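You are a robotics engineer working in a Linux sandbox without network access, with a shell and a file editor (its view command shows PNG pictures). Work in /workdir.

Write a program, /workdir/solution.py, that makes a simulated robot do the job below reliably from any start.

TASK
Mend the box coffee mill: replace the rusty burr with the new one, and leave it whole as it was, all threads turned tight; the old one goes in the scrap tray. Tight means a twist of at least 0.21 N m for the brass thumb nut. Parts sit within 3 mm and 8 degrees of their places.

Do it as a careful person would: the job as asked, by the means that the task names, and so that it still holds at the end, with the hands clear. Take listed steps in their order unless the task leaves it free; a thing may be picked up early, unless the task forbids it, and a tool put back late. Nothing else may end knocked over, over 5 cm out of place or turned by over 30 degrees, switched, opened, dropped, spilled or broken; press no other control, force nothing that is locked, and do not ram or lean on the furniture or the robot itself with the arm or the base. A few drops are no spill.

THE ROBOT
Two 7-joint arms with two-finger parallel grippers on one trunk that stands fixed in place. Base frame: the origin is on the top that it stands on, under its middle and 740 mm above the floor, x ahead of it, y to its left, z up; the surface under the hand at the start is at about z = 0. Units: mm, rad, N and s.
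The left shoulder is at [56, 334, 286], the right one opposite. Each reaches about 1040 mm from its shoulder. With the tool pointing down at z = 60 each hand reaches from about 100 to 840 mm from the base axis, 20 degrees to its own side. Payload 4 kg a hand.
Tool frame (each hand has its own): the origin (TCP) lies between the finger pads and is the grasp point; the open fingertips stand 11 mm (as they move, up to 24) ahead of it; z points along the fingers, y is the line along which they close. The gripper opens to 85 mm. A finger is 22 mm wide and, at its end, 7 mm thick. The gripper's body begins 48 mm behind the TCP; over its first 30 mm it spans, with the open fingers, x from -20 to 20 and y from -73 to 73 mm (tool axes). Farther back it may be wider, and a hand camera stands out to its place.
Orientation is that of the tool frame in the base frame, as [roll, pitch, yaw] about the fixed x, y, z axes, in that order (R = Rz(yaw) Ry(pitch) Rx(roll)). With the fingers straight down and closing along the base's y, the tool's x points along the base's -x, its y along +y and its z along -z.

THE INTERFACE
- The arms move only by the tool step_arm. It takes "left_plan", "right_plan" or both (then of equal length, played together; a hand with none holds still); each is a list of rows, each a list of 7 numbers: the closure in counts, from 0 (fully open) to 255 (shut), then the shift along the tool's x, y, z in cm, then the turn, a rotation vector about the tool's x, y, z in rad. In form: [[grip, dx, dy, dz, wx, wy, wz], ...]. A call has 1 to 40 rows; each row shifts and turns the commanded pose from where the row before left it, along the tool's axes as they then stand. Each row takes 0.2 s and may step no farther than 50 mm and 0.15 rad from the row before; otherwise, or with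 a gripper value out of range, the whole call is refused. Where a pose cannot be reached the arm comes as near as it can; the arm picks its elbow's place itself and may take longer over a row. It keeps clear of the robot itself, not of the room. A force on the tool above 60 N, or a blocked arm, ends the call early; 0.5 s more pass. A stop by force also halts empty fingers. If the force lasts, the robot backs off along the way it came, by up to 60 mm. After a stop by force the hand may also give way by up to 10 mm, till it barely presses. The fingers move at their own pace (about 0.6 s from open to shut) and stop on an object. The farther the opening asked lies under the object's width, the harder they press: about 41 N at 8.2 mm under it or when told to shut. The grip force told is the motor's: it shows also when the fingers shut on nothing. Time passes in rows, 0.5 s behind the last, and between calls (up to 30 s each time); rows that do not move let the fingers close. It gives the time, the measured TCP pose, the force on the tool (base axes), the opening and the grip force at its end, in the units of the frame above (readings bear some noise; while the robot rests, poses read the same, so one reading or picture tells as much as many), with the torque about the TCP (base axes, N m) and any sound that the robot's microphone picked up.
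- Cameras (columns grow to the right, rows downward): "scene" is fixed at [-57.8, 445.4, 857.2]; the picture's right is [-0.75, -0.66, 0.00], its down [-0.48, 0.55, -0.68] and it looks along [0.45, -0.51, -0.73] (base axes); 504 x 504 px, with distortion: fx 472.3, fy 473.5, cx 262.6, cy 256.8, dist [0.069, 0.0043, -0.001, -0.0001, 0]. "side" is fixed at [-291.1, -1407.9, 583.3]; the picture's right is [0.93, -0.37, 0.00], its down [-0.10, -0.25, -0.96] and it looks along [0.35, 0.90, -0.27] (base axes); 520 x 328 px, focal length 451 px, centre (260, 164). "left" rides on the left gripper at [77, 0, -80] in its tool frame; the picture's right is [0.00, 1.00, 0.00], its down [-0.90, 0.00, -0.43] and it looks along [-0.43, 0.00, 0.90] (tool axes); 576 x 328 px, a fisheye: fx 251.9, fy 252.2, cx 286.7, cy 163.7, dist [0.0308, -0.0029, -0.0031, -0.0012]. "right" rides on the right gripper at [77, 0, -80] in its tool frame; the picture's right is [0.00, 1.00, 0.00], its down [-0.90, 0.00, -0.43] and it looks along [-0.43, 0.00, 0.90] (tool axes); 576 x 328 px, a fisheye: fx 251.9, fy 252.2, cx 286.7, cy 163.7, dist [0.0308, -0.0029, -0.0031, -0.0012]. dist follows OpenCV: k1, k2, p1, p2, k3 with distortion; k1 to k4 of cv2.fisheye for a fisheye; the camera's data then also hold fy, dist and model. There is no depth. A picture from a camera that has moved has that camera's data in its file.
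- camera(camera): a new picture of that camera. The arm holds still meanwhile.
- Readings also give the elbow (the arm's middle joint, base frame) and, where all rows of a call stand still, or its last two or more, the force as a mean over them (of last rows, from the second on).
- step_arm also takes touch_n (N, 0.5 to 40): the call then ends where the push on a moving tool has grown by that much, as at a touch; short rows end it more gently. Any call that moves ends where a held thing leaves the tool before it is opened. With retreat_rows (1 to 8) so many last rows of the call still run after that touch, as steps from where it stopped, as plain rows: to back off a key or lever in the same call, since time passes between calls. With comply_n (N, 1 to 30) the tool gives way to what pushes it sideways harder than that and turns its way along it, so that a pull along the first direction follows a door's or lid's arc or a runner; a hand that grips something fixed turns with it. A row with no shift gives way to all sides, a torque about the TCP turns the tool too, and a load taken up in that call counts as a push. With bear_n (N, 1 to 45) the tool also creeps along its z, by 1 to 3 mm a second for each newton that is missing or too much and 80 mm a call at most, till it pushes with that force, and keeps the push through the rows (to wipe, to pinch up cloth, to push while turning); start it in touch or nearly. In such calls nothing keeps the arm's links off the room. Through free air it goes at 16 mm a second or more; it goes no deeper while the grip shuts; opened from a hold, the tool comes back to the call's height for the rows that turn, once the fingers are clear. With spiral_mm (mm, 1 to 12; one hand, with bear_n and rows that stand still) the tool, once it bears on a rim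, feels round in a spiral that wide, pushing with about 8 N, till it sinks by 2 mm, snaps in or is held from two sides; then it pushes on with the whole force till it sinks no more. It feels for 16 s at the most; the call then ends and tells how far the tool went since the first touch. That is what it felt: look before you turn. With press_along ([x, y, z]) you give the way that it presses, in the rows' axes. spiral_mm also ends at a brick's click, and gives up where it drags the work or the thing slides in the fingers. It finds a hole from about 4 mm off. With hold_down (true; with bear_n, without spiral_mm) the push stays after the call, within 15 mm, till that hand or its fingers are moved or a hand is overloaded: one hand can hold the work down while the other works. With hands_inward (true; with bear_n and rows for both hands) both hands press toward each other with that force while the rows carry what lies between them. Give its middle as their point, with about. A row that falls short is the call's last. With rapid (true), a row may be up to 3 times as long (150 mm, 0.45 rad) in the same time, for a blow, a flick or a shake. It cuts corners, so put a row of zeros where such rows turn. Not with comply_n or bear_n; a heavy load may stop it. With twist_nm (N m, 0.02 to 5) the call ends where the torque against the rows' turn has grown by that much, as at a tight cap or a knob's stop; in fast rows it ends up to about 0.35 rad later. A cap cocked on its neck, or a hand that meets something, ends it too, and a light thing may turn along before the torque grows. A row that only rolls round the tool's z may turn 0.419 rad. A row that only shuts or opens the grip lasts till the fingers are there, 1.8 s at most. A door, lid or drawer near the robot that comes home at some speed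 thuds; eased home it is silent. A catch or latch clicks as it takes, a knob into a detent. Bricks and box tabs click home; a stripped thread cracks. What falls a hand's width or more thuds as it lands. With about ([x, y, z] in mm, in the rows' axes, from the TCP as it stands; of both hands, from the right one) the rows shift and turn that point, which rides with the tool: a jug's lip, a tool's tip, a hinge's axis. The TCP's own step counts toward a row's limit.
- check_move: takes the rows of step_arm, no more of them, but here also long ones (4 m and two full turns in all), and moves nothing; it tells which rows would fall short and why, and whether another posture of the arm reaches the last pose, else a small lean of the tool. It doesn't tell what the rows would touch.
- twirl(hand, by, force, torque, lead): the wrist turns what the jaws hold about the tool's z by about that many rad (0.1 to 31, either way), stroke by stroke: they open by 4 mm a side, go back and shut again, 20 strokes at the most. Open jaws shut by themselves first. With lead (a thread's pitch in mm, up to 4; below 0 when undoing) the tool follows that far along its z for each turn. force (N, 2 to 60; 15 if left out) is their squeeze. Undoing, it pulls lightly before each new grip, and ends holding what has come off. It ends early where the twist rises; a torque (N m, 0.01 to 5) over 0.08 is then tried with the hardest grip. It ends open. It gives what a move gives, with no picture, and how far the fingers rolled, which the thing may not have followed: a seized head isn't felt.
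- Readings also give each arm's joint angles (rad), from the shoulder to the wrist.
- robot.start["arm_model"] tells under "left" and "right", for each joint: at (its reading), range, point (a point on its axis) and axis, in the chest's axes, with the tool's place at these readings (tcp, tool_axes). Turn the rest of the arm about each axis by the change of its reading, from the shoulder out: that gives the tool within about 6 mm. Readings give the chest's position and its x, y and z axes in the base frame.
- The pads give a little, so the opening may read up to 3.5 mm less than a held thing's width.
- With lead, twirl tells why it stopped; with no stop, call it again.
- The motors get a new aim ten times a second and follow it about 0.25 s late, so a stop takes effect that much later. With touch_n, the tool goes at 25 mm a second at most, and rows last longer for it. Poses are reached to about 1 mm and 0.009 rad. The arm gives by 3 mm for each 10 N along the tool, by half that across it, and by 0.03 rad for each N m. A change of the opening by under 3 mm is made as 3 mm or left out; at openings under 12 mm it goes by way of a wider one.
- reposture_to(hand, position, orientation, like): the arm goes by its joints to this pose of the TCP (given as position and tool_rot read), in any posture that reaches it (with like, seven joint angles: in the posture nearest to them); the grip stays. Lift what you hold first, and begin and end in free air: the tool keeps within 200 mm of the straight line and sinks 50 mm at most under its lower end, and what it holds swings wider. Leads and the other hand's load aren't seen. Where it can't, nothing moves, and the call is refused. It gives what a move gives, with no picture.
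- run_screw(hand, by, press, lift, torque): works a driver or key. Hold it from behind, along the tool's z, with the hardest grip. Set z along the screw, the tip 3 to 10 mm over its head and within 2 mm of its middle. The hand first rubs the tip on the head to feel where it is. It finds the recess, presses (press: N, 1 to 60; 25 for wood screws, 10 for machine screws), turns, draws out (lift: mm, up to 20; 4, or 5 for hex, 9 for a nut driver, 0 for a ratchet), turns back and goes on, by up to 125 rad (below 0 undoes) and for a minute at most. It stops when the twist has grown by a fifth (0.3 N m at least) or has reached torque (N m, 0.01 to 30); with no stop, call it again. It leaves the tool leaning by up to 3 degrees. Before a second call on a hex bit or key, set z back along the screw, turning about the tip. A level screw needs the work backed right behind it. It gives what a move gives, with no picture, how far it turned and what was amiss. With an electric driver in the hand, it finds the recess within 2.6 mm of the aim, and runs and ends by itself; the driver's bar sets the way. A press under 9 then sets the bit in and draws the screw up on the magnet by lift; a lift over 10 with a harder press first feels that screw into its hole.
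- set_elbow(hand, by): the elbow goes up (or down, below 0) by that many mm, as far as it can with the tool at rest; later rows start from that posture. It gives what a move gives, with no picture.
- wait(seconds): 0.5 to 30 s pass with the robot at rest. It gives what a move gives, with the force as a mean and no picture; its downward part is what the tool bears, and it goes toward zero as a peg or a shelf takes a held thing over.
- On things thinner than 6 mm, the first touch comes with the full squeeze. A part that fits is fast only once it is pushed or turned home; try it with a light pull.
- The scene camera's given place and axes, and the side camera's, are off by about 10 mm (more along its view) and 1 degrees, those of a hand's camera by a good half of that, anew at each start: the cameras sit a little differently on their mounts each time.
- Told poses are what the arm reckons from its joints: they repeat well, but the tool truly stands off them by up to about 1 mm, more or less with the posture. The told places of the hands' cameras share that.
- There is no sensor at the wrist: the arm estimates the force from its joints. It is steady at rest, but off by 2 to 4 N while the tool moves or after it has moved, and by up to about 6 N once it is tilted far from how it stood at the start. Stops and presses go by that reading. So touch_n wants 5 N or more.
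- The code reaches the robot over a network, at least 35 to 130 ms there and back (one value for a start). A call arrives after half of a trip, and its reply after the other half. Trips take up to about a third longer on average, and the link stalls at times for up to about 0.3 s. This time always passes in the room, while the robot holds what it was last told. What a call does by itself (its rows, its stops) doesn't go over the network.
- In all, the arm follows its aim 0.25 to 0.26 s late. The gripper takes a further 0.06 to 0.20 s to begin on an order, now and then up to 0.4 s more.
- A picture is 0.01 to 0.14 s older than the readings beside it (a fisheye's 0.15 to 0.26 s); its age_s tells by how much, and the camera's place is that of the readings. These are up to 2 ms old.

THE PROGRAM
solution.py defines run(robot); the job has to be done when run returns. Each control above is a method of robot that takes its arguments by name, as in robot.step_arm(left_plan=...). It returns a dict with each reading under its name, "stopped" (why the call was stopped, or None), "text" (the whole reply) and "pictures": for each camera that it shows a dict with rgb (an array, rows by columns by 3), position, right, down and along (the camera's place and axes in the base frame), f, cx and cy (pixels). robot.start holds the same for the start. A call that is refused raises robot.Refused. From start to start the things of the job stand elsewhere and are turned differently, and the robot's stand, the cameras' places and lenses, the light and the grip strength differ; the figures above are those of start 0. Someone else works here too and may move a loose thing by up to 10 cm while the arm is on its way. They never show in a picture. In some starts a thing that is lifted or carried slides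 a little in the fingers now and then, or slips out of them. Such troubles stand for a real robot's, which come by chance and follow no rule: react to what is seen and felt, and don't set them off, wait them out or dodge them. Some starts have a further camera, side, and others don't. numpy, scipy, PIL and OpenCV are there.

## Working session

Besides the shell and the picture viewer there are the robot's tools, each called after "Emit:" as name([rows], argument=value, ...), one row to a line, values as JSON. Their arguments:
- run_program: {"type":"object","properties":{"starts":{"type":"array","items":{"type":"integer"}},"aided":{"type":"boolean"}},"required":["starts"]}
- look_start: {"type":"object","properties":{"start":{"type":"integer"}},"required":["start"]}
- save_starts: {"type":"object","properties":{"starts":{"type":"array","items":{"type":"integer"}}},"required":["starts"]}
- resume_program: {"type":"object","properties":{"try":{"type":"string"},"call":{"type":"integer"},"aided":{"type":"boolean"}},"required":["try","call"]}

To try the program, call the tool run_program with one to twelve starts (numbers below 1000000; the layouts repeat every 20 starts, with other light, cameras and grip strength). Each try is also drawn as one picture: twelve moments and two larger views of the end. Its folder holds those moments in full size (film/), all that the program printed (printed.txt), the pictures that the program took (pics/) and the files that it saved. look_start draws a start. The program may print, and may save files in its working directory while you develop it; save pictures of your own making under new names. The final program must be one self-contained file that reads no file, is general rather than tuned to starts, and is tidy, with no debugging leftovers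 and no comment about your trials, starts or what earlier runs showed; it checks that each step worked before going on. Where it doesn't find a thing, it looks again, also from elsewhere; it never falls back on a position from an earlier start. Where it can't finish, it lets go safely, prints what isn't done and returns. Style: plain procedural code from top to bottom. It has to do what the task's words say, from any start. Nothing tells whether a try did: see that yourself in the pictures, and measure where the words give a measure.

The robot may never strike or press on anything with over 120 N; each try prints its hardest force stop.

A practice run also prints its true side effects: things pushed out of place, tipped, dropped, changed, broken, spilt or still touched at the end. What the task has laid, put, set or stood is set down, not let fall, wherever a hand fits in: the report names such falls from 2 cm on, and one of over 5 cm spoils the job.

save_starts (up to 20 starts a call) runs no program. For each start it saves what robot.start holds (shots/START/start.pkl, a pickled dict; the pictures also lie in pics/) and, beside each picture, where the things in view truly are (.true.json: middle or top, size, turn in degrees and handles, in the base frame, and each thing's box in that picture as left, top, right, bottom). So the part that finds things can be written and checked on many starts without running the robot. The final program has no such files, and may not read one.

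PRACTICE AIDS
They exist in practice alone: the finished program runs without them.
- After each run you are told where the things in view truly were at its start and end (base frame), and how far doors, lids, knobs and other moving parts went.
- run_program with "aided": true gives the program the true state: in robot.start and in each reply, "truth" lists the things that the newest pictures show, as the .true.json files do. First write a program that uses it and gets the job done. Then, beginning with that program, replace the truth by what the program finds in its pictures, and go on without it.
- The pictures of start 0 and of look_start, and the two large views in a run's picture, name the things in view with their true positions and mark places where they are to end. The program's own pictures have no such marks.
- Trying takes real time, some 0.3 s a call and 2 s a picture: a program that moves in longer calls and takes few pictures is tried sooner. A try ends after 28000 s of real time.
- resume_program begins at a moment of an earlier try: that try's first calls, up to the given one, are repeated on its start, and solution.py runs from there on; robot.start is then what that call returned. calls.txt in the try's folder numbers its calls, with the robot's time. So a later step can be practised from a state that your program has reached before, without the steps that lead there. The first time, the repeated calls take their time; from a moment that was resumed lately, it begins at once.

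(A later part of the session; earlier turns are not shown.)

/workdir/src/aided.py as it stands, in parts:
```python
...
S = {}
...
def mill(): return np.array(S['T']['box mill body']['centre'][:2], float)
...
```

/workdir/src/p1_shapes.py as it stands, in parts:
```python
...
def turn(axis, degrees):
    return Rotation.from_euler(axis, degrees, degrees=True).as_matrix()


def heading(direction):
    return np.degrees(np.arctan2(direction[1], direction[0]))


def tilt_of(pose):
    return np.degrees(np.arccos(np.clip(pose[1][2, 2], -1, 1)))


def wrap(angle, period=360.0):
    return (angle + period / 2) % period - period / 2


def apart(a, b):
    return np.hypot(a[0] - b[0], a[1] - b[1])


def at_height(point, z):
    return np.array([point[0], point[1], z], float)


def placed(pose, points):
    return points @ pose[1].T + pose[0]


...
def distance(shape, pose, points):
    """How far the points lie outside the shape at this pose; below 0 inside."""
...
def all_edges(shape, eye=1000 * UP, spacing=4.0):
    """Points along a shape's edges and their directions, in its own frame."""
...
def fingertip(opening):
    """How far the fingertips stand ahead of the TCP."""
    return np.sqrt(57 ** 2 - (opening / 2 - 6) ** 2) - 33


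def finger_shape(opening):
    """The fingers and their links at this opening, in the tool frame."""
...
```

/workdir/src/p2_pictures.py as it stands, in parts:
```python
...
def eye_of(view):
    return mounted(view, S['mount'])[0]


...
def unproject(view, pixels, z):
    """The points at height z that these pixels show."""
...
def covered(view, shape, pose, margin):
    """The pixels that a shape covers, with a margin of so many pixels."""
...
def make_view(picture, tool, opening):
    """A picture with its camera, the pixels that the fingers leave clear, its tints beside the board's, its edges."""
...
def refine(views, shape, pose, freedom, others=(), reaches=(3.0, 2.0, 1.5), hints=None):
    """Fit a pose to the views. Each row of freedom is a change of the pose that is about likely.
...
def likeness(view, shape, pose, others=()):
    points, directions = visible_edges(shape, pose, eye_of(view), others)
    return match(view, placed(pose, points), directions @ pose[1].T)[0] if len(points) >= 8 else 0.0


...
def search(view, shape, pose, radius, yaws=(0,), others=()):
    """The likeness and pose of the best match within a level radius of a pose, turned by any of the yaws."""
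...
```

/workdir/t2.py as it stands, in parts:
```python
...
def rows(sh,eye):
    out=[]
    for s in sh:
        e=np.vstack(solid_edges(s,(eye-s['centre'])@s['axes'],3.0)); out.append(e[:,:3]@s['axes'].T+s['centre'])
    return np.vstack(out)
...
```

```bash
cd /workdir/src && cat > p3_arm.py <<'E'


# ---------------------------------------------------------------- the arm

SHOULDER = np.array([60.0, -335.0, 286.0])
STILL = [0.0] * 6


class Slipped(Exception):
    """The held part has left the fingers."""


class Stuck(Exception):
    """The job cannot go on."""


def tool_axes(yaw, lean):
    """Fingers down, turned by yaw about the vertical and leaning so that the camera comes over them."""
    return turn('z', yaw) @ np.diag([-1.0, 1, -1]) @ turn('y', lean)


def tool_pose(hand='right'):
    return np.array(S['read'][hand + '_position']), Rotation.from_euler('xyz', S['read'][hand + '_tool_rot']).as_matrix()


def held_pose(tool=None):
    position, axes = tool or tool_pose()
    return position + axes @ S['grasp'][0], axes @ S['grasp'][1]


def send(rows, **options):
    """Play rows and keep track of the commanded pose. Tells whether they ran to their end."""
    closure = int(np.clip(round((85.2 - S['opening']) * 3), 0, 255))
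    plan = [[closure, *map(float, row)] for row in rows]
    reply = S['read'] = S['robot'].step_arm(right_plan=plan, **options)
    (position, axes), swing = S['aim'], 0.0
    for row in rows:
        turned = axes @ Rotation.from_rotvec(row[3:]).as_matrix()
        swing += wrap(heading(turned[:, 1]) - heading(axes[:, 1]))
        position, axes = position + axes @ row[:3] * 10, turned
    whole = not reply['stopped'] and 'out of reach' not in reply['text']
    if whole and 'bear_n' not in options:
        S['aim'] = position, axes
    else:
        S['aim'], S['fixes'] = tool_pose(), 0
    midway = S['yaw'] + swing / 2
    S['yaw'] = midway + wrap(heading(S['aim'][1][:, 1]) - 90 - midway)
    S['lean'] = np.degrees(np.arctan2(S['aim'][1][2, 0], -S['aim'][1][2, 2]))
    if S['held'] and reply['right_width'] < S['held_width'] - 3:
        S['at'][S['held']], S['held'] = held_pose(), None
        raise Slipped()
    return whole


def trim_aim():
    """In free air, average the measured poses into the reckoned commanded one, which drifts at each stop."""
    (position, axes), (measured, measured_axes) = S['aim'], tool_pose()
    S['fixes'] += 1
    gain = 1.0 if np.linalg.norm(measured - position) > 2 else max(1 / (S['fixes'] + 0.5), 0.2)
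    twist = Rotation.from_matrix(axes.T @ measured_axes).as_rotvec()
    S['aim'] = position + gain * (measured - position), axes @ Rotation.from_rotvec(gain * twist).as_matrix()


def stations(start, goal, pace):
    """The (position, yaw, lean) after each row of a straight move at so many mm a row."""
    count = int(max(np.linalg.norm(goal[0] - start[0]) / pace, np.hypot(goal[1] - start[1], goal[2] - start[2]) / 7.5)) + 1
    return [[a + (b - a) * (i + 1) / count for a, b in zip(start, goal)] for i in range(count)]


def move(*legs, **options):
    """Go along legs of (position, yaw, lean, mm a row) and come to rest. Tells whether it got there."""
    (position, axes), rows = S['aim'], []
    start = position, S['yaw'], S['lean']
    for *goal, pace in legs:
        for point, yaw, lean in stations(start, goal, pace):
            turned = tool_axes(yaw, lean)
            rows.append([*axes.T @ (point - position) / 10, *Rotation.from_matrix(axes.T @ turned).as_rotvec()])
            position, axes = point, turned
        start = goal
    rows.append(STILL)
    whole = all(send(rows[i:i + 40], **options) for i in range(0, len(rows), 40))
    if whole and not options and not S['touching']:
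        trim_aim()
    return whole


def straight(position, pace, **options):
    return move((position, S['yaw'], S['lean'], pace), **options)


def roll(radians, **options):
    count = int(abs(radians) / 0.41) + 1
    return send([[0, 0, 0, 0, 0, radians / count]] * count, **options)


def set_opening(opening):
    S['opening'] = opening
    send([STILL])
    return S['read']['right_width']


def look():
    picture = S['robot'].camera(camera='right')['pictures']['right']
    return make_view(picture, tool_pose(), S['read']['right_width'])


def park_left_arm():
    position, axes = tool_pose('left')
    way = np.array([350.0, 560, 400]) - position
    count = int(np.linalg.norm(way) / 45) + 1
    S['read'] = S['robot'].step_arm(left_plan=[[0, *map(float, axes.T @ way / count / 10), 0, 0, 0]] * count)


# ---------------------------------------------------------------- room to move

def things(*but):
    return [(SHAPES[name], pose) for name, pose in S['at'].items() if name not in but]


def hand_points(opening):
    grids = []
    for solid in finger_shape(opening) + HAND_BODY:
        ticks = [np.linspace(-half, half, int(half / (6 + solid['half'].min() / 4)) + 2) for half in solid['half']]
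        grids.append(placed(solid['pose'], np.stack(np.meshgrid(*ticks), axis=-1).reshape(-1, 3)))
    return np.vstack(grids)


def room(points, *but):
    """How far the points keep from the known things and from whatever stands behind the board."""
    behind = np.maximum(S['far_edge'] + 10 + 0.3 * points[:, 2] - points[:, 0], points[:, 2] - 290).min()
    near = [(shape, pose, points[np.linalg.norm(points - pose[0], axis=1) < 200]) for shape, pose in things(*but)]
    return min([behind] + [distance(*entry).min() for entry in near if len(entry[2])])


def reachable(position, yaw, lean):
    wrist = position - 310 * tool_axes(yaw, lean)[:, 2] - SHOULDER
    return 275 < np.linalg.norm(wrist) < 712


def hand_yaws(position, wanted, step=10.0):
    """The yaws that the wrist can take at a position, a step apart, the nearest to the wanted one first."""
    top = min(heading(position - SHOULDER) - 25, 40)
    yaws = wanted + step * np.arange(-36, 37)
    return sorted(yaws[(yaws < top) & (yaws > top - 295)], key=lambda yaw: abs(yaw - wanted))


def tool_at(point, yaw, lean, offset):
    """The (position, yaw, lean) of the tool that brings an offset in its own frame to the point."""
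    return point - tool_axes(yaw, lean) @ offset, yaw, lean


def best_yaw(point, yaws, lean, offset, opening, *but):
    """The first of the yaws that is in reach and leaves the hand enough room, else the roomiest."""
    points, best = hand_points(opening), (-np.inf, None)
    for yaw in yaws:
        position = tool_at(point, yaw, lean, offset)[0]
        if reachable(position, yaw, lean) and reachable(position + 60 * UP, yaw, lean):
            gap = room(placed((position, tool_axes(yaw, lean)), points), *but)
            best = max(best, (min(gap, 8) - 0.02 * abs(yaw - yaws[0]), yaw), key=lambda entry: entry[0])
            if gap > 8:
                break
    if best[1] is None:
        raise Stuck(f'the place {point[:2].round()} is out of reach')
    return best[1]


def travel(position, yaw, lean):
    """Go up, across at the lowest height that is free and in reach, and down."""
    points = hand_points(max(S['opening'], S['read']['right_width']))
    if S['held']:
        points = np.vstack([points, placed(S['grasp'], all_edges(SHAPES[S['held']], spacing=8)[0])])
    for attempt in range(3):
        here, lowest = S['aim'][0], max(S['aim'][0][2], position[2])
        for height in [lowest] + [z for z in (130, 170, 220, 270, 320) if z > lowest + 15 * attempt][attempt > 0:]:
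            way = stations((at_height(here, height), S['yaw'], S['lean']), (at_height(position, height), yaw, lean), 20)
            if (height > lowest or not attempt) and all(
                    reachable(*station) and room(placed((station[0], tool_axes(*station[1:])), points)) > 9
                    for station in way[:-1]):
                break
        else:
            height = max(lowest, 220 + 40 * attempt)
        rising, pace = (15, 25) if S['held'] else (35, 40)
        if move((at_height(here, height), S['yaw'], S['lean'], rising), (at_height(position, height), yaw, lean, pace),
                (position, yaw, lean, pace)):
            return
    raise Stuck(f'the way to {position.round()} is barred')
E
cat > p4_find.py <<'E'


# ---------------------------------------------------------------- finding things

# seat: height of its foot on the mill. width: across the grip. lean, back, up: the tool's lean and the TCP's place
# from the foot; the lean keeps the palm off the shaft. rests: the tilts at which it can lie.
PARTS = {
    'nut': {'seat': 148, 'width': 28, 'lean': 0, 'back': 0, 'up': 31, 'rests': (0, 90, 180)},
    'crank': {'seat': 134, 'width': 22, 'lean': 0, 'back': 0, 'up': 27.5, 'rests': (0, 90, -90)},
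    'sleeve': {'seat': 102, 'width': 20, 'lean': 0, 'back': 0, 'up': 38, 'rests': (0, 90)},
    'hopper': {'seat': 92, 'width': 80, 'lean': 0, 'back': 0, 'up': 31, 'rests': (0, 180)},
    'ring': {'seat': 66, 'width': 56, 'lean': 44, 'back': 4, 'up': 24.5, 'rests': (0, 90, 180)},
    'old burr': {'seat': 66, 'width': 37, 'lean': 44, 'back': 8, 'up': 26.5, 'rests': (0, 105, 180)},
    'new burr': {'seat': 66, 'width': 37, 'lean': 44, 'back': 8, 'up': 26.5, 'rests': (0, 105, 180)},
}
CAMERA = np.array([77.0, 0, -80])
SEEN = 0.45  # the least likeness that counts as having found a thing


def stack_shape():
    """The mill with the round solids of the parts on its shaft."""
    return SHAPES['mill'] + [{**solid, 'pose': ((PARTS[name]['seat'] - BOARD_TOP) * UP, np.eye(3))}
                             for name in S['stack'] for solid in SHAPES[name][:2 if name == 'hopper' else 1]]


def in_hand():
    return [(SHAPES[S['held']], held_pose())] if S['held'] else []


def on_board(points, margin):
    centre, half, axes = S['board']
    return (abs((points[..., :2] - centre) @ axes) < half - margin).all(axis=-1)


def in_tray(point, margin=0):
    return 'tray' in S['at'] and (abs((point - S['at']['tray'][0]) @ S['at']['tray'][1])[:2] < [52 - margin, 42 - margin]).all()


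def floor_under(point):
    return TRAY_FLOOR if in_tray(point) else BOARD_TOP if on_board(point, 0) else 0.0


def look_down_on(point, height, wanted=None):
    """A picture from straight above the point, with the camera at about this height."""
    point = at_height(point, height)
    for nearer in (0, 40, 80, 140):
        spot = point + nearer * (at_height(S['middle'], height) - point) / (apart(S['middle'], point) + 1)
        yaws = [yaw for yaw in hand_yaws(spot, S['yaw'] if wanted is None else wanted, 15)
                if reachable(*tool_at(spot, yaw, 25, CAMERA)) and reachable(*tool_at(spot + 60 * UP, yaw, 25, CAMERA))]
        if yaws:
            yaw = best_yaw(spot, yaws, 25, CAMERA, 85)
            S['opening'] = S['opening'] if S['held'] else 85
            travel(*tool_at(spot, yaw, 25, CAMERA))
            break
    return look()


def patches(view, mask, z):
    """The middles of the mask's patches, taken to lie at height z, with their areas; the largest first."""
    mask = cv2.morphologyEx((mask & (view['clear'] > 0)).astype(np.uint8), cv2.MORPH_OPEN, np.ones((2, 2), np.uint8))
    count, _, stats, middles = cv2.connectedComponentsWithStats(mask)
    points = unproject(view, middles[1:], z)
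    areas = stats[1:, cv2.CC_STAT_AREA] * (np.linalg.norm(points - eye_of(view), axis=1) / view['focal'][0]) ** 2
    return [(points[i], areas[i]) for i in np.argsort(-areas) if areas[i] > 60]


def red(view):
    return (view['redness'] > 1.0) & (view['blueness'] > 0.1)


def strangers(view, *but):
    """The places on the board where the picture shows something that the known things don't explain."""
    odd = ~view['green'] & ~red(view) & on_board(unproject(view, view['pixels'], 15), -2)
    odd &= np.linalg.norm(unproject(view, view['pixels'], 15) - eye_of(view), axis=2) < 1.9 * eye_of(view)[2]
    for shape, pose in things(*but) + in_hand():
        odd &= ~covered(view, shape, pose, 4)
    return [point for point, _ in patches(view, odd, 25)]


def find_board(view):
    green = cv2.morphologyEx((view['green'] & (view['clear'] > 0)).astype(np.uint8), cv2.MORPH_OPEN, np.ones((5, 5), np.uint8))
    outlines = cv2.findContours(green, cv2.RETR_EXTERNAL, cv2.CHAIN_APPROX_NONE)[0]
    if not outlines or max(map(cv2.contourArea, outlines)) < 5000:
        return False
    points = unproject(view, max(outlines, key=cv2.contourArea)[:, 0], BOARD_TOP)[:, :2]
    centre, size, yaw = box = cv2.minAreaRect(points.astype(np.float32))
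    S['board'] = np.array(centre), np.array(size) / 2, turn('z', yaw)[:2, :2]
    S['far_edge'] = cv2.boxPoints(box)[:, 0].max()
    return True


def set_mill(pose):
    """Note where the mill stands, and with it the parts on its shaft."""
    before = S['at'].get('mill', pose)
    yaw = heading(before[1][:, 0])
    swing = wrap(heading(pose[1][:, 0]) - yaw, 90)
    S['at']['mill'] = at_height(pose[0], BOARD_TOP), turn('z', yaw + swing)
    for name in S['stack']:
        S['at'][name] = at_height(pose[0], PARTS[name]['seat']), turn('z', swing) @ S['at'].get(name, pose)[1]


def spot_mill(view):
    """Look for the mill all over a picture."""
    for point, area in patches(view, ~view['green'] & ~red(view) & on_board(unproject(view, view['pixels'], 40), 0), 50)[:3]:
        if area > 4000:
            score, pose = search(view, stack_shape(), (at_height(point, BOARD_TOP), np.eye(3)), 55, range(0, 90, 10), in_hand())
            if score > SEEN:
                set_mill(pose)
                return True
    return False


def spot_tray(view):
    """Look for the tray all over a picture."""
    for point, area in patches(view, red(view) & on_board(unproject(view, view['pixels'], 20), -60), 20)[:2]:
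        if area > 2500:
            score, pose = search(view, SHAPES['tray'], (at_height(point, BOARD_TOP), np.eye(3)), 35, range(0, 180, 10), in_hand())
            if score > 0.3:
                S['at']['tray'] = at_height(pose[0], BOARD_TOP), pose[1]
                return True
    return False


def overviews(first):
    """Pictures from high up: over one point, and then along the board."""
    yield look_down_on(first, 400)
    for y, yaw in ((-20, 0), (150, -90), (-200, -90), (0, -180)):
        yield look_down_on(np.array([S['middle'][0], y, 0]), 420, yaw)


def seek(spot, name):
    if not any(spot(view) for view in overviews(S['at'][name][0] if name in S['at'] else S['middle'])):
        raise Stuck(f'the {name} is not to be seen')


def check_mill(view):
    """Bring the mill's pose up to date from a near picture. Tells whether it still stood where it was thought to."""
    before = S['at']['mill']
    score, pose = search(view, stack_shape(), before, 15, (0,), in_hand())
    if S['held'] and score > 0.25 and apart(pose[0], before[0]) < 3:
        return True
    if score > SEEN:
        set_mill(pose)
    else:
        seek(spot_mill, 'mill')
    return score > SEEN and apart(pose[0], before[0]) < 6


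def check_on_shaft(view, name):
    """Measure a part at its seat on the shaft. Gives how far off the middle it sits, or None if it isn't there."""
    middle = S['at']['mill'][0]
    seat = at_height(middle, PARTS[name]['seat']), turn('z', heading(S['at'][name][1][:, 0]))
    others = [(SHAPES[other], S['at'][other]) for other in ('mill', *S['stack']) if other != name]
    yaws = {'crank': range(-180, 180, 8), 'hopper': range(-60, 60, 6)}.get(name, (0,))
    score, pose = search(view, SHAPES[name], seat, 3 if name == 'ring' else 0, yaws, others)
    if score < 0.3 or apart(pose[0], middle) > 6:
        return None
    S['at'][name] = (pose[0] if name == 'ring' else seat[0]), turn('z', heading(pose[1][:, 0]))
    return apart(pose[0], middle)


def recognise(view, name, point, radius):
    """The likeness and pose of a loose part near a point, tried in each way that it can lie."""
    shape, best = SHAPES[name], (0.0, None)
    points, yaw = all_edges(shape)[0], heading(S['at'][name][1][:, 0]) if name in S['at'] else 0
    for tilt in PARTS[name]['rests']:
        axes = turn('z', yaw) @ turn('x', tilt)
        pose = at_height(point, floor_under(point) - (points @ axes.T)[:, 2].min()), axes
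        yaws = range(-180, 180, 10) if name == 'crank' or tilt % 180 else range(-60, 60, 8) if name == 'hopper' else (0,)
        score, pose = search(view, shape, pose, radius, yaws, things(name))
        if room(placed(pose, points), name) > -4:
            best = max(best, (score - (0.04 if tilt else 0), pose), key=lambda entry: entry[0])
        if best[0] > 0.72:
            break
    return best


def hunt(name):
    """Find a part that isn't where it was thought to be: on the shaft, or among the strange things on the board."""
    last = S['at'][name][0] if name in S['at'] else S['middle']
    if name in S['stack']:
        S['stack'].remove(name)
    if apart(last, S['at']['mill'][0]) < 25:
        view = look_down_on(last, 310, -90)
        if check_on_shaft(view, name) is not None:
            S['stack'].append(name)
            return
    tried = []
    for overview in overviews(last):
        for point in sorted(strangers(overview, name), key=lambda point: apart(point, last))[:4]:
            if all(apart(point, other) > 15 for other in tried):
                tried.append(point)
                score, pose = recognise(look_down_on(point, 190), name, point, 35)
                if score > SEEN:
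                    S['at'][name] = pose
                    return
    raise Stuck(f'the {name} is not to be seen')


def calibrate(views):
    """Look at the mill from several sides and fit the camera's mount, so that all views agree."""
    for shift, yaw, lean in (([0, -80, 245], 0, 0), ([0, -10, 215], -90, 40), ([0, 0, 225], -90, 0), ([0, 0, 215], -180, 0)):
        travel(at_height(S['at']['mill'][0], 0) + shift, yaw, lean)
        views.append(look())
    found = [search(view, stack_shape(), S['at']['mill'], 25) for view in views]
    if min(score for score, _ in found) < SEEN:
        return False
    set_mill(refine(views, stack_shape(), S['at']['mill'], np.diag([10, 10, 0.5, 0.1, 0.1, 5]),
                    reaches=(6, 5, 4, 4, 3, 3, 2, 2, 2, 1.5, 1.5), hints=[pose for _, pose in found]))
    return min(likeness(view, stack_shape(), S['at']['mill']) for view in views) > SEEN


def survey():
    """Find the board, the mill and its parts, the tray and the new burr."""
    for _ in range(3):
        S['mount'] = np.zeros(6)
        overview = next((view for view in overviews(S['middle']) if find_board(view) and spot_mill(view)), None)
        if overview is None:
            raise Stuck('the mill is not to be seen')
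        if calibrate([overview]):
            break
    else:
        raise Stuck('the pictures of the mill do not agree')
    find_board(overview)
    if not spot_tray(overview):
        seek(spot_tray, 'tray')
    found = [recognise(overview, 'new burr', point, 15) for point in strangers(overview, 'crank')[:6]]
    score, pose = max(found, key=lambda entry: entry[0], default=(0, None))
    if score > 0.3:
        S['at']['new burr'] = pose
    else:
        hunt('new burr')
E
cat > p5_job.py <<'E'


# ---------------------------------------------------------------- taking and putting parts

OVER_BOARD = 58.0  # a foot at this height clears whatever lies on the board
OVER_SHAFT = SHAFT_TOP + 16


def foot_offset(name):
    """Where a part's foot is in the tool frame when it is held as meant."""
    part = PARTS[name]
    return tool_axes(0, part['lean']).T @ [-part['back'], 0, -part['up']]


def wide(width):
    return min(width + 16, 85)


def seize(name, width):
    """Shut the fingers on a part. Tells whether they stopped at its width."""
    if abs(set_opening(width - 9) - width) > 3:
        set_opening(wide(width))
        return False
    (position, axes), pose = tool_pose(), S['at'].pop(name)
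    S.update(held=name, held_width=S['read']['right_width'], grasp=(axes.T @ (pose[0] - position), axes.T @ pose[1]))
    if name in S['stack']:
        S['stack'].remove(name)
    return True


def let_go():
    S['at'][S['held']], S['held'] = held_pose(), None
    set_opening(wide(S['held_width']))


def check_grasp(view):
    """Measure how the held part sits in the fingers. Tells whether it is upright and where it was gripped."""
    shape, (position, axes), before = SHAPES[S['held']], tool_pose(), held_pose()
    sideways = axes[:, 1]
    freedom = [[*0.7 * sideways, 0, 0, 0], [*1.5 * np.cross(sideways, UP), 0, 0, 0], [0, 0, 1.5, 0, 0, 0],
               [0, 0, 0, *1.5 * sideways], [0, 0, 0, 0, 0, 3]]
    fits = [refine([view], shape, (before[0] - drop * UP, before[1]), freedom, reaches=(5, 4, 3, 2, 1.5)) for drop in (0, 4, 8)]
    scores = [likeness(view, shape, fit) - 0.04 * i for i, fit in enumerate(fits)]
    if max(scores) < 0.3:
        return False
    pose = fits[np.argmax(scores)]
    S['grasp'] = axes.T @ (pose[0] - position), axes.T @ pose[1]
    return tilt_of(pose) < 6 and apart(pose[0], before[0]) < 6


def carry(point, yaw, lean):
    travel(*tool_at(point, yaw, lean, S['grasp'][0]))


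def lower(point, force):
    """Bring the held part's foot down to a point till it touches. Gives how far above the point it stopped."""
    for _ in range(3):
        before = held_pose()[0][2]
        straight(tool_at(point - 7 * UP, S['yaw'], S['lean'], S['grasp'][0])[0], 5, touch_n=force)
        height = held_pose()[0][2]
        if height < point[2] + 2 or height > before - 1:
            break
    return height - point[2]


def free_spot(lean, near, avoid):
    """A place on the board and a yaw of the hand with room for the held part, as close to a point as may be."""
    name, hand = S['held'], hand_points(wide(S['held_width']))
    outline = placed(S['grasp'], all_edges(SHAPES[name], spacing=8)[0])
    points = np.array([[x, y, BOARD_TOP] for x in np.arange(120, 700, 15) for y in np.arange(-400, 450, 15)])
    points = points[on_board(points, 30 + PARTS[name]['width'] / 2)]
    points = sorted(points, key=lambda point: apart(point, near) + 0.3 * point[1])
    for margin in (29, 18, 6):
        for point in points:
            if room(point[None] + 10 * UP) < min(margin + 10, 29) or any(apart(point, other) < 50 for other in avoid):
                continue
            for yaw in hand_yaws(point, S['yaw'], 30)[:12 if lean > 50 or margin < 29 else 2]:
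                axes = tool_axes(yaw, lean)
                position = at_height(point - axes @ S['grasp'][0], BOARD_TOP - (outline @ axes.T)[:, 2].min())
                part = placed((position, axes), outline)
                if (all(reachable(position + rise * UP, yaw, lean) for rise in (0, 170)) and on_board(part, 25).all()
                        and room(part) > margin and room(placed((position, axes), hand)) > margin / 2):
                    return position, yaw
    raise Stuck(f'there is no room to put the {name} down')


def put_down(lean):
    """Set the held part on a free spot of the board with the tool at this lean, and lift the hand off."""
    avoid = []
    for _ in range(4):
        position, yaw = free_spot(lean, held_pose()[0], avoid)
        foot = held_pose((position, tool_axes(yaw, lean)))[0]
        travel(position + (OVER_BOARD - BOARD_TOP) * UP, yaw, lean)
        if lower(foot, 6) < 10:
            let_go()
            straight(S['aim'][0] + (OVER_BOARD - BOARD_TOP) * UP, 30)
            return
        avoid.append(foot)
        straight(position + (OVER_BOARD - BOARD_TOP) * UP, 15)
    raise Stuck(f"something is in the way wherever the {S['held']} is put down")


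def tip_up(name):
    """Take a part that lies on its side or head across its axis, and set it down a quarter turn nearer to upright."""
    foot, axes = S['at'][name]
    on_side = tilt_of(S['at'][name]) < 135
    grip, width = ([63.7, 0, 22], 20) if name == 'crank' else ([0, 0, 16 if on_side else 8], PARTS[name]['width'])
    point, offset = foot + axes @ grip, (fingertip(width) - 6.5) * UP
    if not on_side:
        yaws = hand_yaws(point, -90)
    else:
        yaws = hand_yaws(point, wrap(heading(axes[:, 2]) + 270) - 90, 180)
    yaws.sort(key=lambda yaw: on_side and name != 'sleeve' and tool_axes(yaw, 0)[:, 0] @ axes[:, 2] < 0)
    yaw = best_yaw(point, yaws, -10, offset, wide(width), name)
    S['opening'] = wide(width)
    travel(*tool_at(at_height(point, OVER_BOARD + 10), yaw, -10, offset))
    straight(tool_at(point, yaw, -10, offset)[0], 5, touch_n=8)
    if not seize(name, width):
        straight(S['aim'][0] + 50 * UP, 30)
        return
    straight(S['aim'][0] + 50 * UP, 15)
    if on_side and name != 'sleeve' and tool_pose()[1][:, 0] @ axes[:, 2] < 0:
        turned = S['yaw'] + (120 if S['yaw'] < -110 else -120)
        travel(S['aim'][0], turned, -10)
        put_down(-10)
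    else:
        put_down(70)


def approach(name):
    """Hover over a part, ready to take it, and look. Tells whether it stands upright just below the hand."""
    part, offset, foot = PARTS[name], foot_offset(name), S['at'][name][0]
    if tilt_of(S['at'][name]) > 30:
        view = look_down_on(foot, 190)
    else:
        if name == 'crank':
            yaws = hand_yaws(foot, wrap(heading(S['at'][name][1][:, 0]) + 90, 180) - 90, 180)
        else:
            yaws = hand_yaws(foot, -90)
        yaw = best_yaw(foot, yaws, part['lean'], offset, wide(part['width']), name)
        height = OVER_BOARD if name not in S['stack'] else max(OVER_SHAFT - 10, part['seat'] + 30)
        S['opening'] = wide(part['width'])
        travel(*tool_at(at_height(foot, height), yaw, part['lean'], offset))
        view = look()
    before = S['at'][name]
    if name in S['stack']:
        if not check_mill(view):
            return False
        if check_on_shaft(view, name) is None:
            hunt(name)
            return False
    else:
        score, pose = recognise(view, name, foot, 25)
        if score < SEEN:
            hunt(name)
            return False
        S['at'][name] = pose
        if tilt_of(pose) > 30:
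            tip_up(name)
            return False
    swing = abs(wrap(heading(S['at'][name][1][:, 0]) - heading(before[1][:, 0]))) if name == 'crank' else 0
    return tilt_of(before) < 30 and apart(S['at'][name][0], foot) < 8 and swing < 10


def pick_up(name):
    """Take a part from the shaft or the board and lift it clear."""
    part = PARTS[name]
    for _ in range(12):
        if not approach(name):
            continue
        foot, hover, on_shaft = S['at'][name][0], S['aim'][0], name in S['stack']
        foot = at_height(foot, part['seat'] if on_shaft else floor_under(foot))
        yaw = S['yaw'] + (wrap(heading(S['at'][name][1][:, 0]) - S['yaw'], 180) if name == 'crank' else 0)
        position = tool_at(foot, yaw, part['lean'], foot_offset(name))[0]
        move((at_height(position, hover[2]), yaw, part['lean'], 20))
        for _ in range(3):
            if straight(position, 5, touch_n=10) or tool_pose()[0][2] < position[2] + 2:
                break
        if tool_pose()[0][2] < position[2] + 3 and seize(name, part['width']):
            if on_shaft:
                draw_off(OVER_SHAFT - foot[2] + S['aim'][0][2])
            else:
                straight(at_height(S['aim'][0], hover[2]), 12)
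            return
        straight(at_height(S['aim'][0], hover[2]), 20)
    raise Stuck(f'the {name} could not be taken')


def draw_off(height):
    """Slide the held part up the shaft, stopping if it binds, so that the mill isn't dragged along."""
    for _ in range(5):
        if straight(at_height(S['aim'][0], height), 5, touch_n=12):
            return
    raise Stuck(f"the {S['held']} binds on the shaft")


def set_aside(name):
    put_down(PARTS[name]['lean'])
    score, pose = recognise(look(), name, S['at'][name][0], 12)
    if score > SEEN:
        S['at'][name] = pose
    else:
        hunt(name)
    return name not in S['stack']


def scrap(name):
    """Set the held part down in the middle of the tray."""
    lean = PARTS[name]['lean']
    for _ in range(4):
        middle = at_height(S['at']['tray'][0], TRAY_FLOOR)
        carry(at_height(middle, OVER_BOARD), best_yaw(middle, hand_yaws(middle, -90), lean, S['grasp'][0], wide(S['held_width'])), lean)
        score, pose = search(look(), SHAPES['tray'], S['at']['tray'], 15, (0,), in_hand())
        if score < 0.3:
            seek(spot_tray, 'tray')
            continue
        S['at']['tray'] = at_height(pose[0], BOARD_TOP), pose[1]
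        if apart(pose[0], middle) < 6 and lower(middle, 6) < 10:
            let_go()
            straight(S['aim'][0] + (OVER_BOARD - BOARD_TOP) * UP, 30)
            score, pose = recognise(look(), name, middle, 15)
            return score > 0.3 and in_tray(pose[0], 10)
    raise Stuck(f'the {name} could not be set down in the tray')


def line_up(name, yaw):
    """Bring the held part over the shaft and look at both. Tells whether the part sits well in the fingers."""
    for _ in range(4):
        carry(at_height(S['at']['mill'][0], OVER_SHAFT), yaw, PARTS[name]['lean'])
        view = look()
        if not check_grasp(view):
            return False
        if check_mill(view):
            return True
    raise Stuck('the mill does not stay in its place')


def spin_needed(name):
    """How far the hand has to turn to give the crank or the hopper the heading that it had on the mill."""
    if name not in S['headings']:
        return 0.0
    return wrap(heading(S['at']['mill'][1][:, 0]) + S['headings'][name] - heading(held_pose()[1][:, 0]))


def slide_on(name):
    """Lower the held part over the shaft onto its seat, let go and check how it sits."""
    lean, seat = PARTS[name]['lean'], at_height(S['at']['mill'][0], PARTS[name]['seat'])
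    if name in S['headings']:
        wanted = wrap(S['yaw'] + spin_needed(name) + 110) - 110
        yaws = hand_yaws(seat, wanted, 120 if name == 'hopper' else 360) or [np.clip(wanted, -255, 35)]
    else:
        yaws = hand_yaws(seat, -90)
    if not check_grasp(look()) or not line_up(name, best_yaw(seat, yaws, lean, S['grasp'][0], wide(S['held_width']))):
        set_aside(name)
        return False
    seat = at_height(S['at']['mill'][0], PARTS[name]['seat'])
    yaw = S['yaw'] + np.clip(wrap(spin_needed(name), 120), -15, 15)
    move((*tool_at(at_height(seat, SHAFT_TOP + 8), yaw, lean, S['grasp'][0]), 10))
    for force in (8, 10, 14):
        short = lower(seat, force)
        if short < 3.5:
            break
        if short + seat[2] > SHAFT_TOP - 8:
            send([STILL] * 2, bear_n=8, spiral_mm=5, press_along=list(map(float, S['aim'][1].T @ -UP)))
            seat = at_height(held_pose()[0], seat[2])
    else:
        draw_off(S['aim'][0][2] + OVER_SHAFT - held_pose()[0][2])
        set_aside(name)
        return False
    let_go()
    S['stack'].append(name)
    straight(S['aim'][0] + (OVER_SHAFT + 2 - seat[2]) * UP, 30)
    view = look()
    off_middle = check_on_shaft(view, name) if check_mill(view) else None
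    return off_middle is not None and (name != 'ring' or off_middle < 2)


def bring(name, put):
    """Take a part and put it somewhere, again if it slips out or doesn't end up right."""
    for _ in range(8):
        try:
            if S['held'] != name:
                pick_up(name)
            if put(name):
                return
        except Slipped:
            print(f'The {name} slipped out of the fingers.')
            hunt(name)
    raise Stuck(f'the {name} could not be brought to its place')


# ---------------------------------------------------------------- the thumb nut

PITCH = 1.2
STROKE = 5.6  # rad
TIGHT = 0.31  # N m; well over the 0.21 asked for, as the readings scatter


def at_nut(height, yaw):
    return tool_at(at_height(S['at']['mill'][0], height), yaw, 0, foot_offset('nut'))


def new_grip(height, yaw):
    """Ease off, open, roll back to the start of a stroke and grip the nut again at this height."""
    move((*at_nut(height, S['yaw']), 10), touch_n=30)
    set_opening(PARTS['nut']['width'] + 10)
    roll(np.radians(S['yaw'] - yaw))
    trim_aim()
    move((*at_nut(height, yaw), 10))
    if abs(set_opening(PARTS['nut']['width'] - 9) - PARTS['nut']['width']) > 3:
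        raise Stuck('the nut is not between the fingers')


def comes_off(height):
    """Pull lightly at the gripped nut, whose thread is thought to be at this height. Tells whether it follows."""
    send([[0, 0, (S['aim'][0][2] - PARTS['nut']['up'] - height - 6) / 10, 0, 0, 0]])
    return tool_pose()[0][2] - PARTS['nut']['up'] > height + 4


def unscrew_nut():
    """Turn the nut off stroke by stroke under a light pull, and end holding it above the shaft."""
    S['first_yaw'] = S['yaw'] - np.degrees(S['read']['right_joint angles'][6] + 2.6)
    S['opening'], height = wide(PARTS['nut']['width']), PARTS['nut']['seat']
    for _ in range(4):
        travel(*at_nut(OVER_SHAFT + 4, S['first_yaw']))
        view = look()
        if check_mill(view):
            break
    for name in ('crank', 'hopper'):
        check_on_shaft(view, name)
    move((*at_nut(height, S['first_yaw']), 5), touch_n=10)
    if abs(set_opening(PARTS['nut']['width'] - 9) - PARTS['nut']['width']) > 3:
        raise Stuck('the nut is not between the fingers')
    for S['strokes'] in range(14):
        send([[0, 0, -0.35, 0, 0, 0]])
        roll(-STROKE)
        if tool_pose()[0][2] - PARTS['nut']['up'] > height + 2.4 and comes_off(height):
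            S['at']['nut'] = tool_pose()[0] - PARTS['nut']['up'] * UP, np.eye(3)
            if not seize('nut', PARTS['nut']['width']):
                raise Stuck('the nut is not between the fingers')
            return
        height += PITCH * STROKE / (2 * np.pi)
        new_grip(height, S['first_yaw'])
    raise Stuck('the nut does not come off')


def start_nut(name):
    """Set the held nut on the shaft and turn it by a stroke. Tells whether its thread has taken."""
    last_yaw = S['first_yaw'] + np.degrees(STROKE)
    if not check_grasp(look()) or not line_up(name, -90):
        set_aside(name)
        return False
    roll(np.radians(S['yaw'] - last_yaw))
    middle = S['at']['mill'][0]
    move((*tool_at(at_height(middle, SHAFT_TOP + 5), last_yaw, 0, S['grasp'][0]), 10))
    if lower(at_height(middle, SHAFT_TOP - 5), 6) > 3:
        send([STILL] * 2, bear_n=8, spiral_mm=4)
    S['thread_top'] = tool_pose()[0][2] - PARTS['nut']['up']
    send([[0, 0, (S['aim'][0][2] - tool_pose()[0][2] + 2.2) / 10, 0, 0, 0]])
    roll(STROKE, twist_nm=0.7)
    if comes_off(tool_pose()[0][2] - PARTS['nut']['up']):
        draw_off(S['aim'][0][2] + 20)
        roll(np.radians(S['yaw'] + 90))
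        return False
    S['at'][name], S['held'] = (at_height(middle, PARTS['nut']['seat']), np.eye(3)), None
    S['stack'].append(name)
    return True


def tighten_nut():
    """Run the nut down as many strokes as it surely took, then go on in small steps till the twist is enough."""
    last_yaw, twists = S['first_yaw'] + np.degrees(STROKE), [0.0] * 5
    for stroke in range(1, S['strokes'] + 4):
        height = max(S['thread_top'] - stroke * PITCH * STROKE / (2 * np.pi), PARTS['nut']['seat'])
        new_grip(height, last_yaw)
        if stroke < S['strokes'] and roll(STROKE, twist_nm=0.6):
            continue
        send([[0, 0, 0.4, 0, 0, 0]])  # bearing down keeps the mill from turning along
        while S['yaw'] > S['first_yaw'] + 15:
            roll(0.2 if max(twists[-2:]) < 0.13 else 0.08)
            twists.append(S['read']['right_torque'][2])
            if min(twists[-2:]) > TIGHT or np.mean(twists[-5:]) > TIGHT - 0.04:
                print(f'The nut takes a twist of {np.mean(twists[-2:]):.2f} N m.')
                set_opening(wide(PARTS['nut']['width']))
                straight(at_height(S['aim'][0], 225), 20)
                return
    raise Stuck('the nut does not get tight')


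# ---------------------------------------------------------------- the job

def final_check():
    """Look the mill and the tray over, and name what is not as it should be."""
    travel(at_height(S['at']['mill'][0], 225), -90, 0)
    view = look()
    check_mill(view)
    amiss = [name for name in ('nut', 'crank', 'hopper') if check_on_shaft(view, name) is None]
    view = look_down_on(S['at']['tray'][0], 260, -90)
    if not spot_tray(view):
        seek(spot_tray, 'tray')
        view = look_down_on(S['at']['tray'][0], 260, -90)
    score, pose = recognise(view, 'old burr', S['at']['tray'][0], 35)
    if score < 0.3 or not in_tray(pose[0]):
        amiss.append('old burr')
    if amiss:
        raise Stuck('not seen in place at the end: ' + ', '.join(amiss))


def withdraw():
    """Put down whatever is still held, open the hand and lift it clear."""
    try:
        if S['held']:
            put_down(S['lean'])
    except (Stuck, Slipped, S['robot'].Refused):
        if S['held']:
            straight(S['aim'][0] - 200 * UP, 5, touch_n=6)
    S['held'] = None
    set_opening(wide(S['read']['right_width']))
    straight(at_height(S['aim'][0], max(S['aim'][0][2], 260)), 25)


def run(robot):
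    S.update(robot=robot, read=robot.start, mount=np.zeros(6), at={}, held=None, opening=85, fixes=0, touching=False,
             stack=['old burr', 'ring', 'hopper', 'sleeve', 'crank', 'nut'], middle=np.array([290.0, -20, 0]), far_edge=440)
    S['aim'] = tool_pose()
    S.update(yaw=wrap(heading(S['aim'][1][:, 1]) - 90), lean=0.0)
    step = 'finding the things'
    try:
        park_left_arm()
        survey()
        step = 'taking the mill apart'
        unscrew_nut()
        S['headings'] = {name: heading(S['at'][name][1][:, 0]) - heading(S['at']['mill'][1][:, 0]) for name in ('crank', 'hopper')}
        for name in ('nut', 'crank', 'sleeve', 'hopper', 'ring'):
            bring(name, set_aside)
        step = 'scrapping the old burr'
        bring('old burr', scrap)
        step = 'putting the mill together with the new burr'
        for name in ('new burr', 'ring', 'hopper', 'sleeve', 'crank'):
            bring(name, slide_on)
        step = 'tightening the nut'
        bring('nut', start_nut)
        tighten_nut()
        step = 'the last look'
        final_check()
        print('The mill is mended and the old burr lies in the scrap tray.')
    except (Stuck, Slipped, robot.Refused) as trouble:
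        print(f'Not done, from {step} on: {trouble}')
    withdraw()
E
```

```text
(no output)
```

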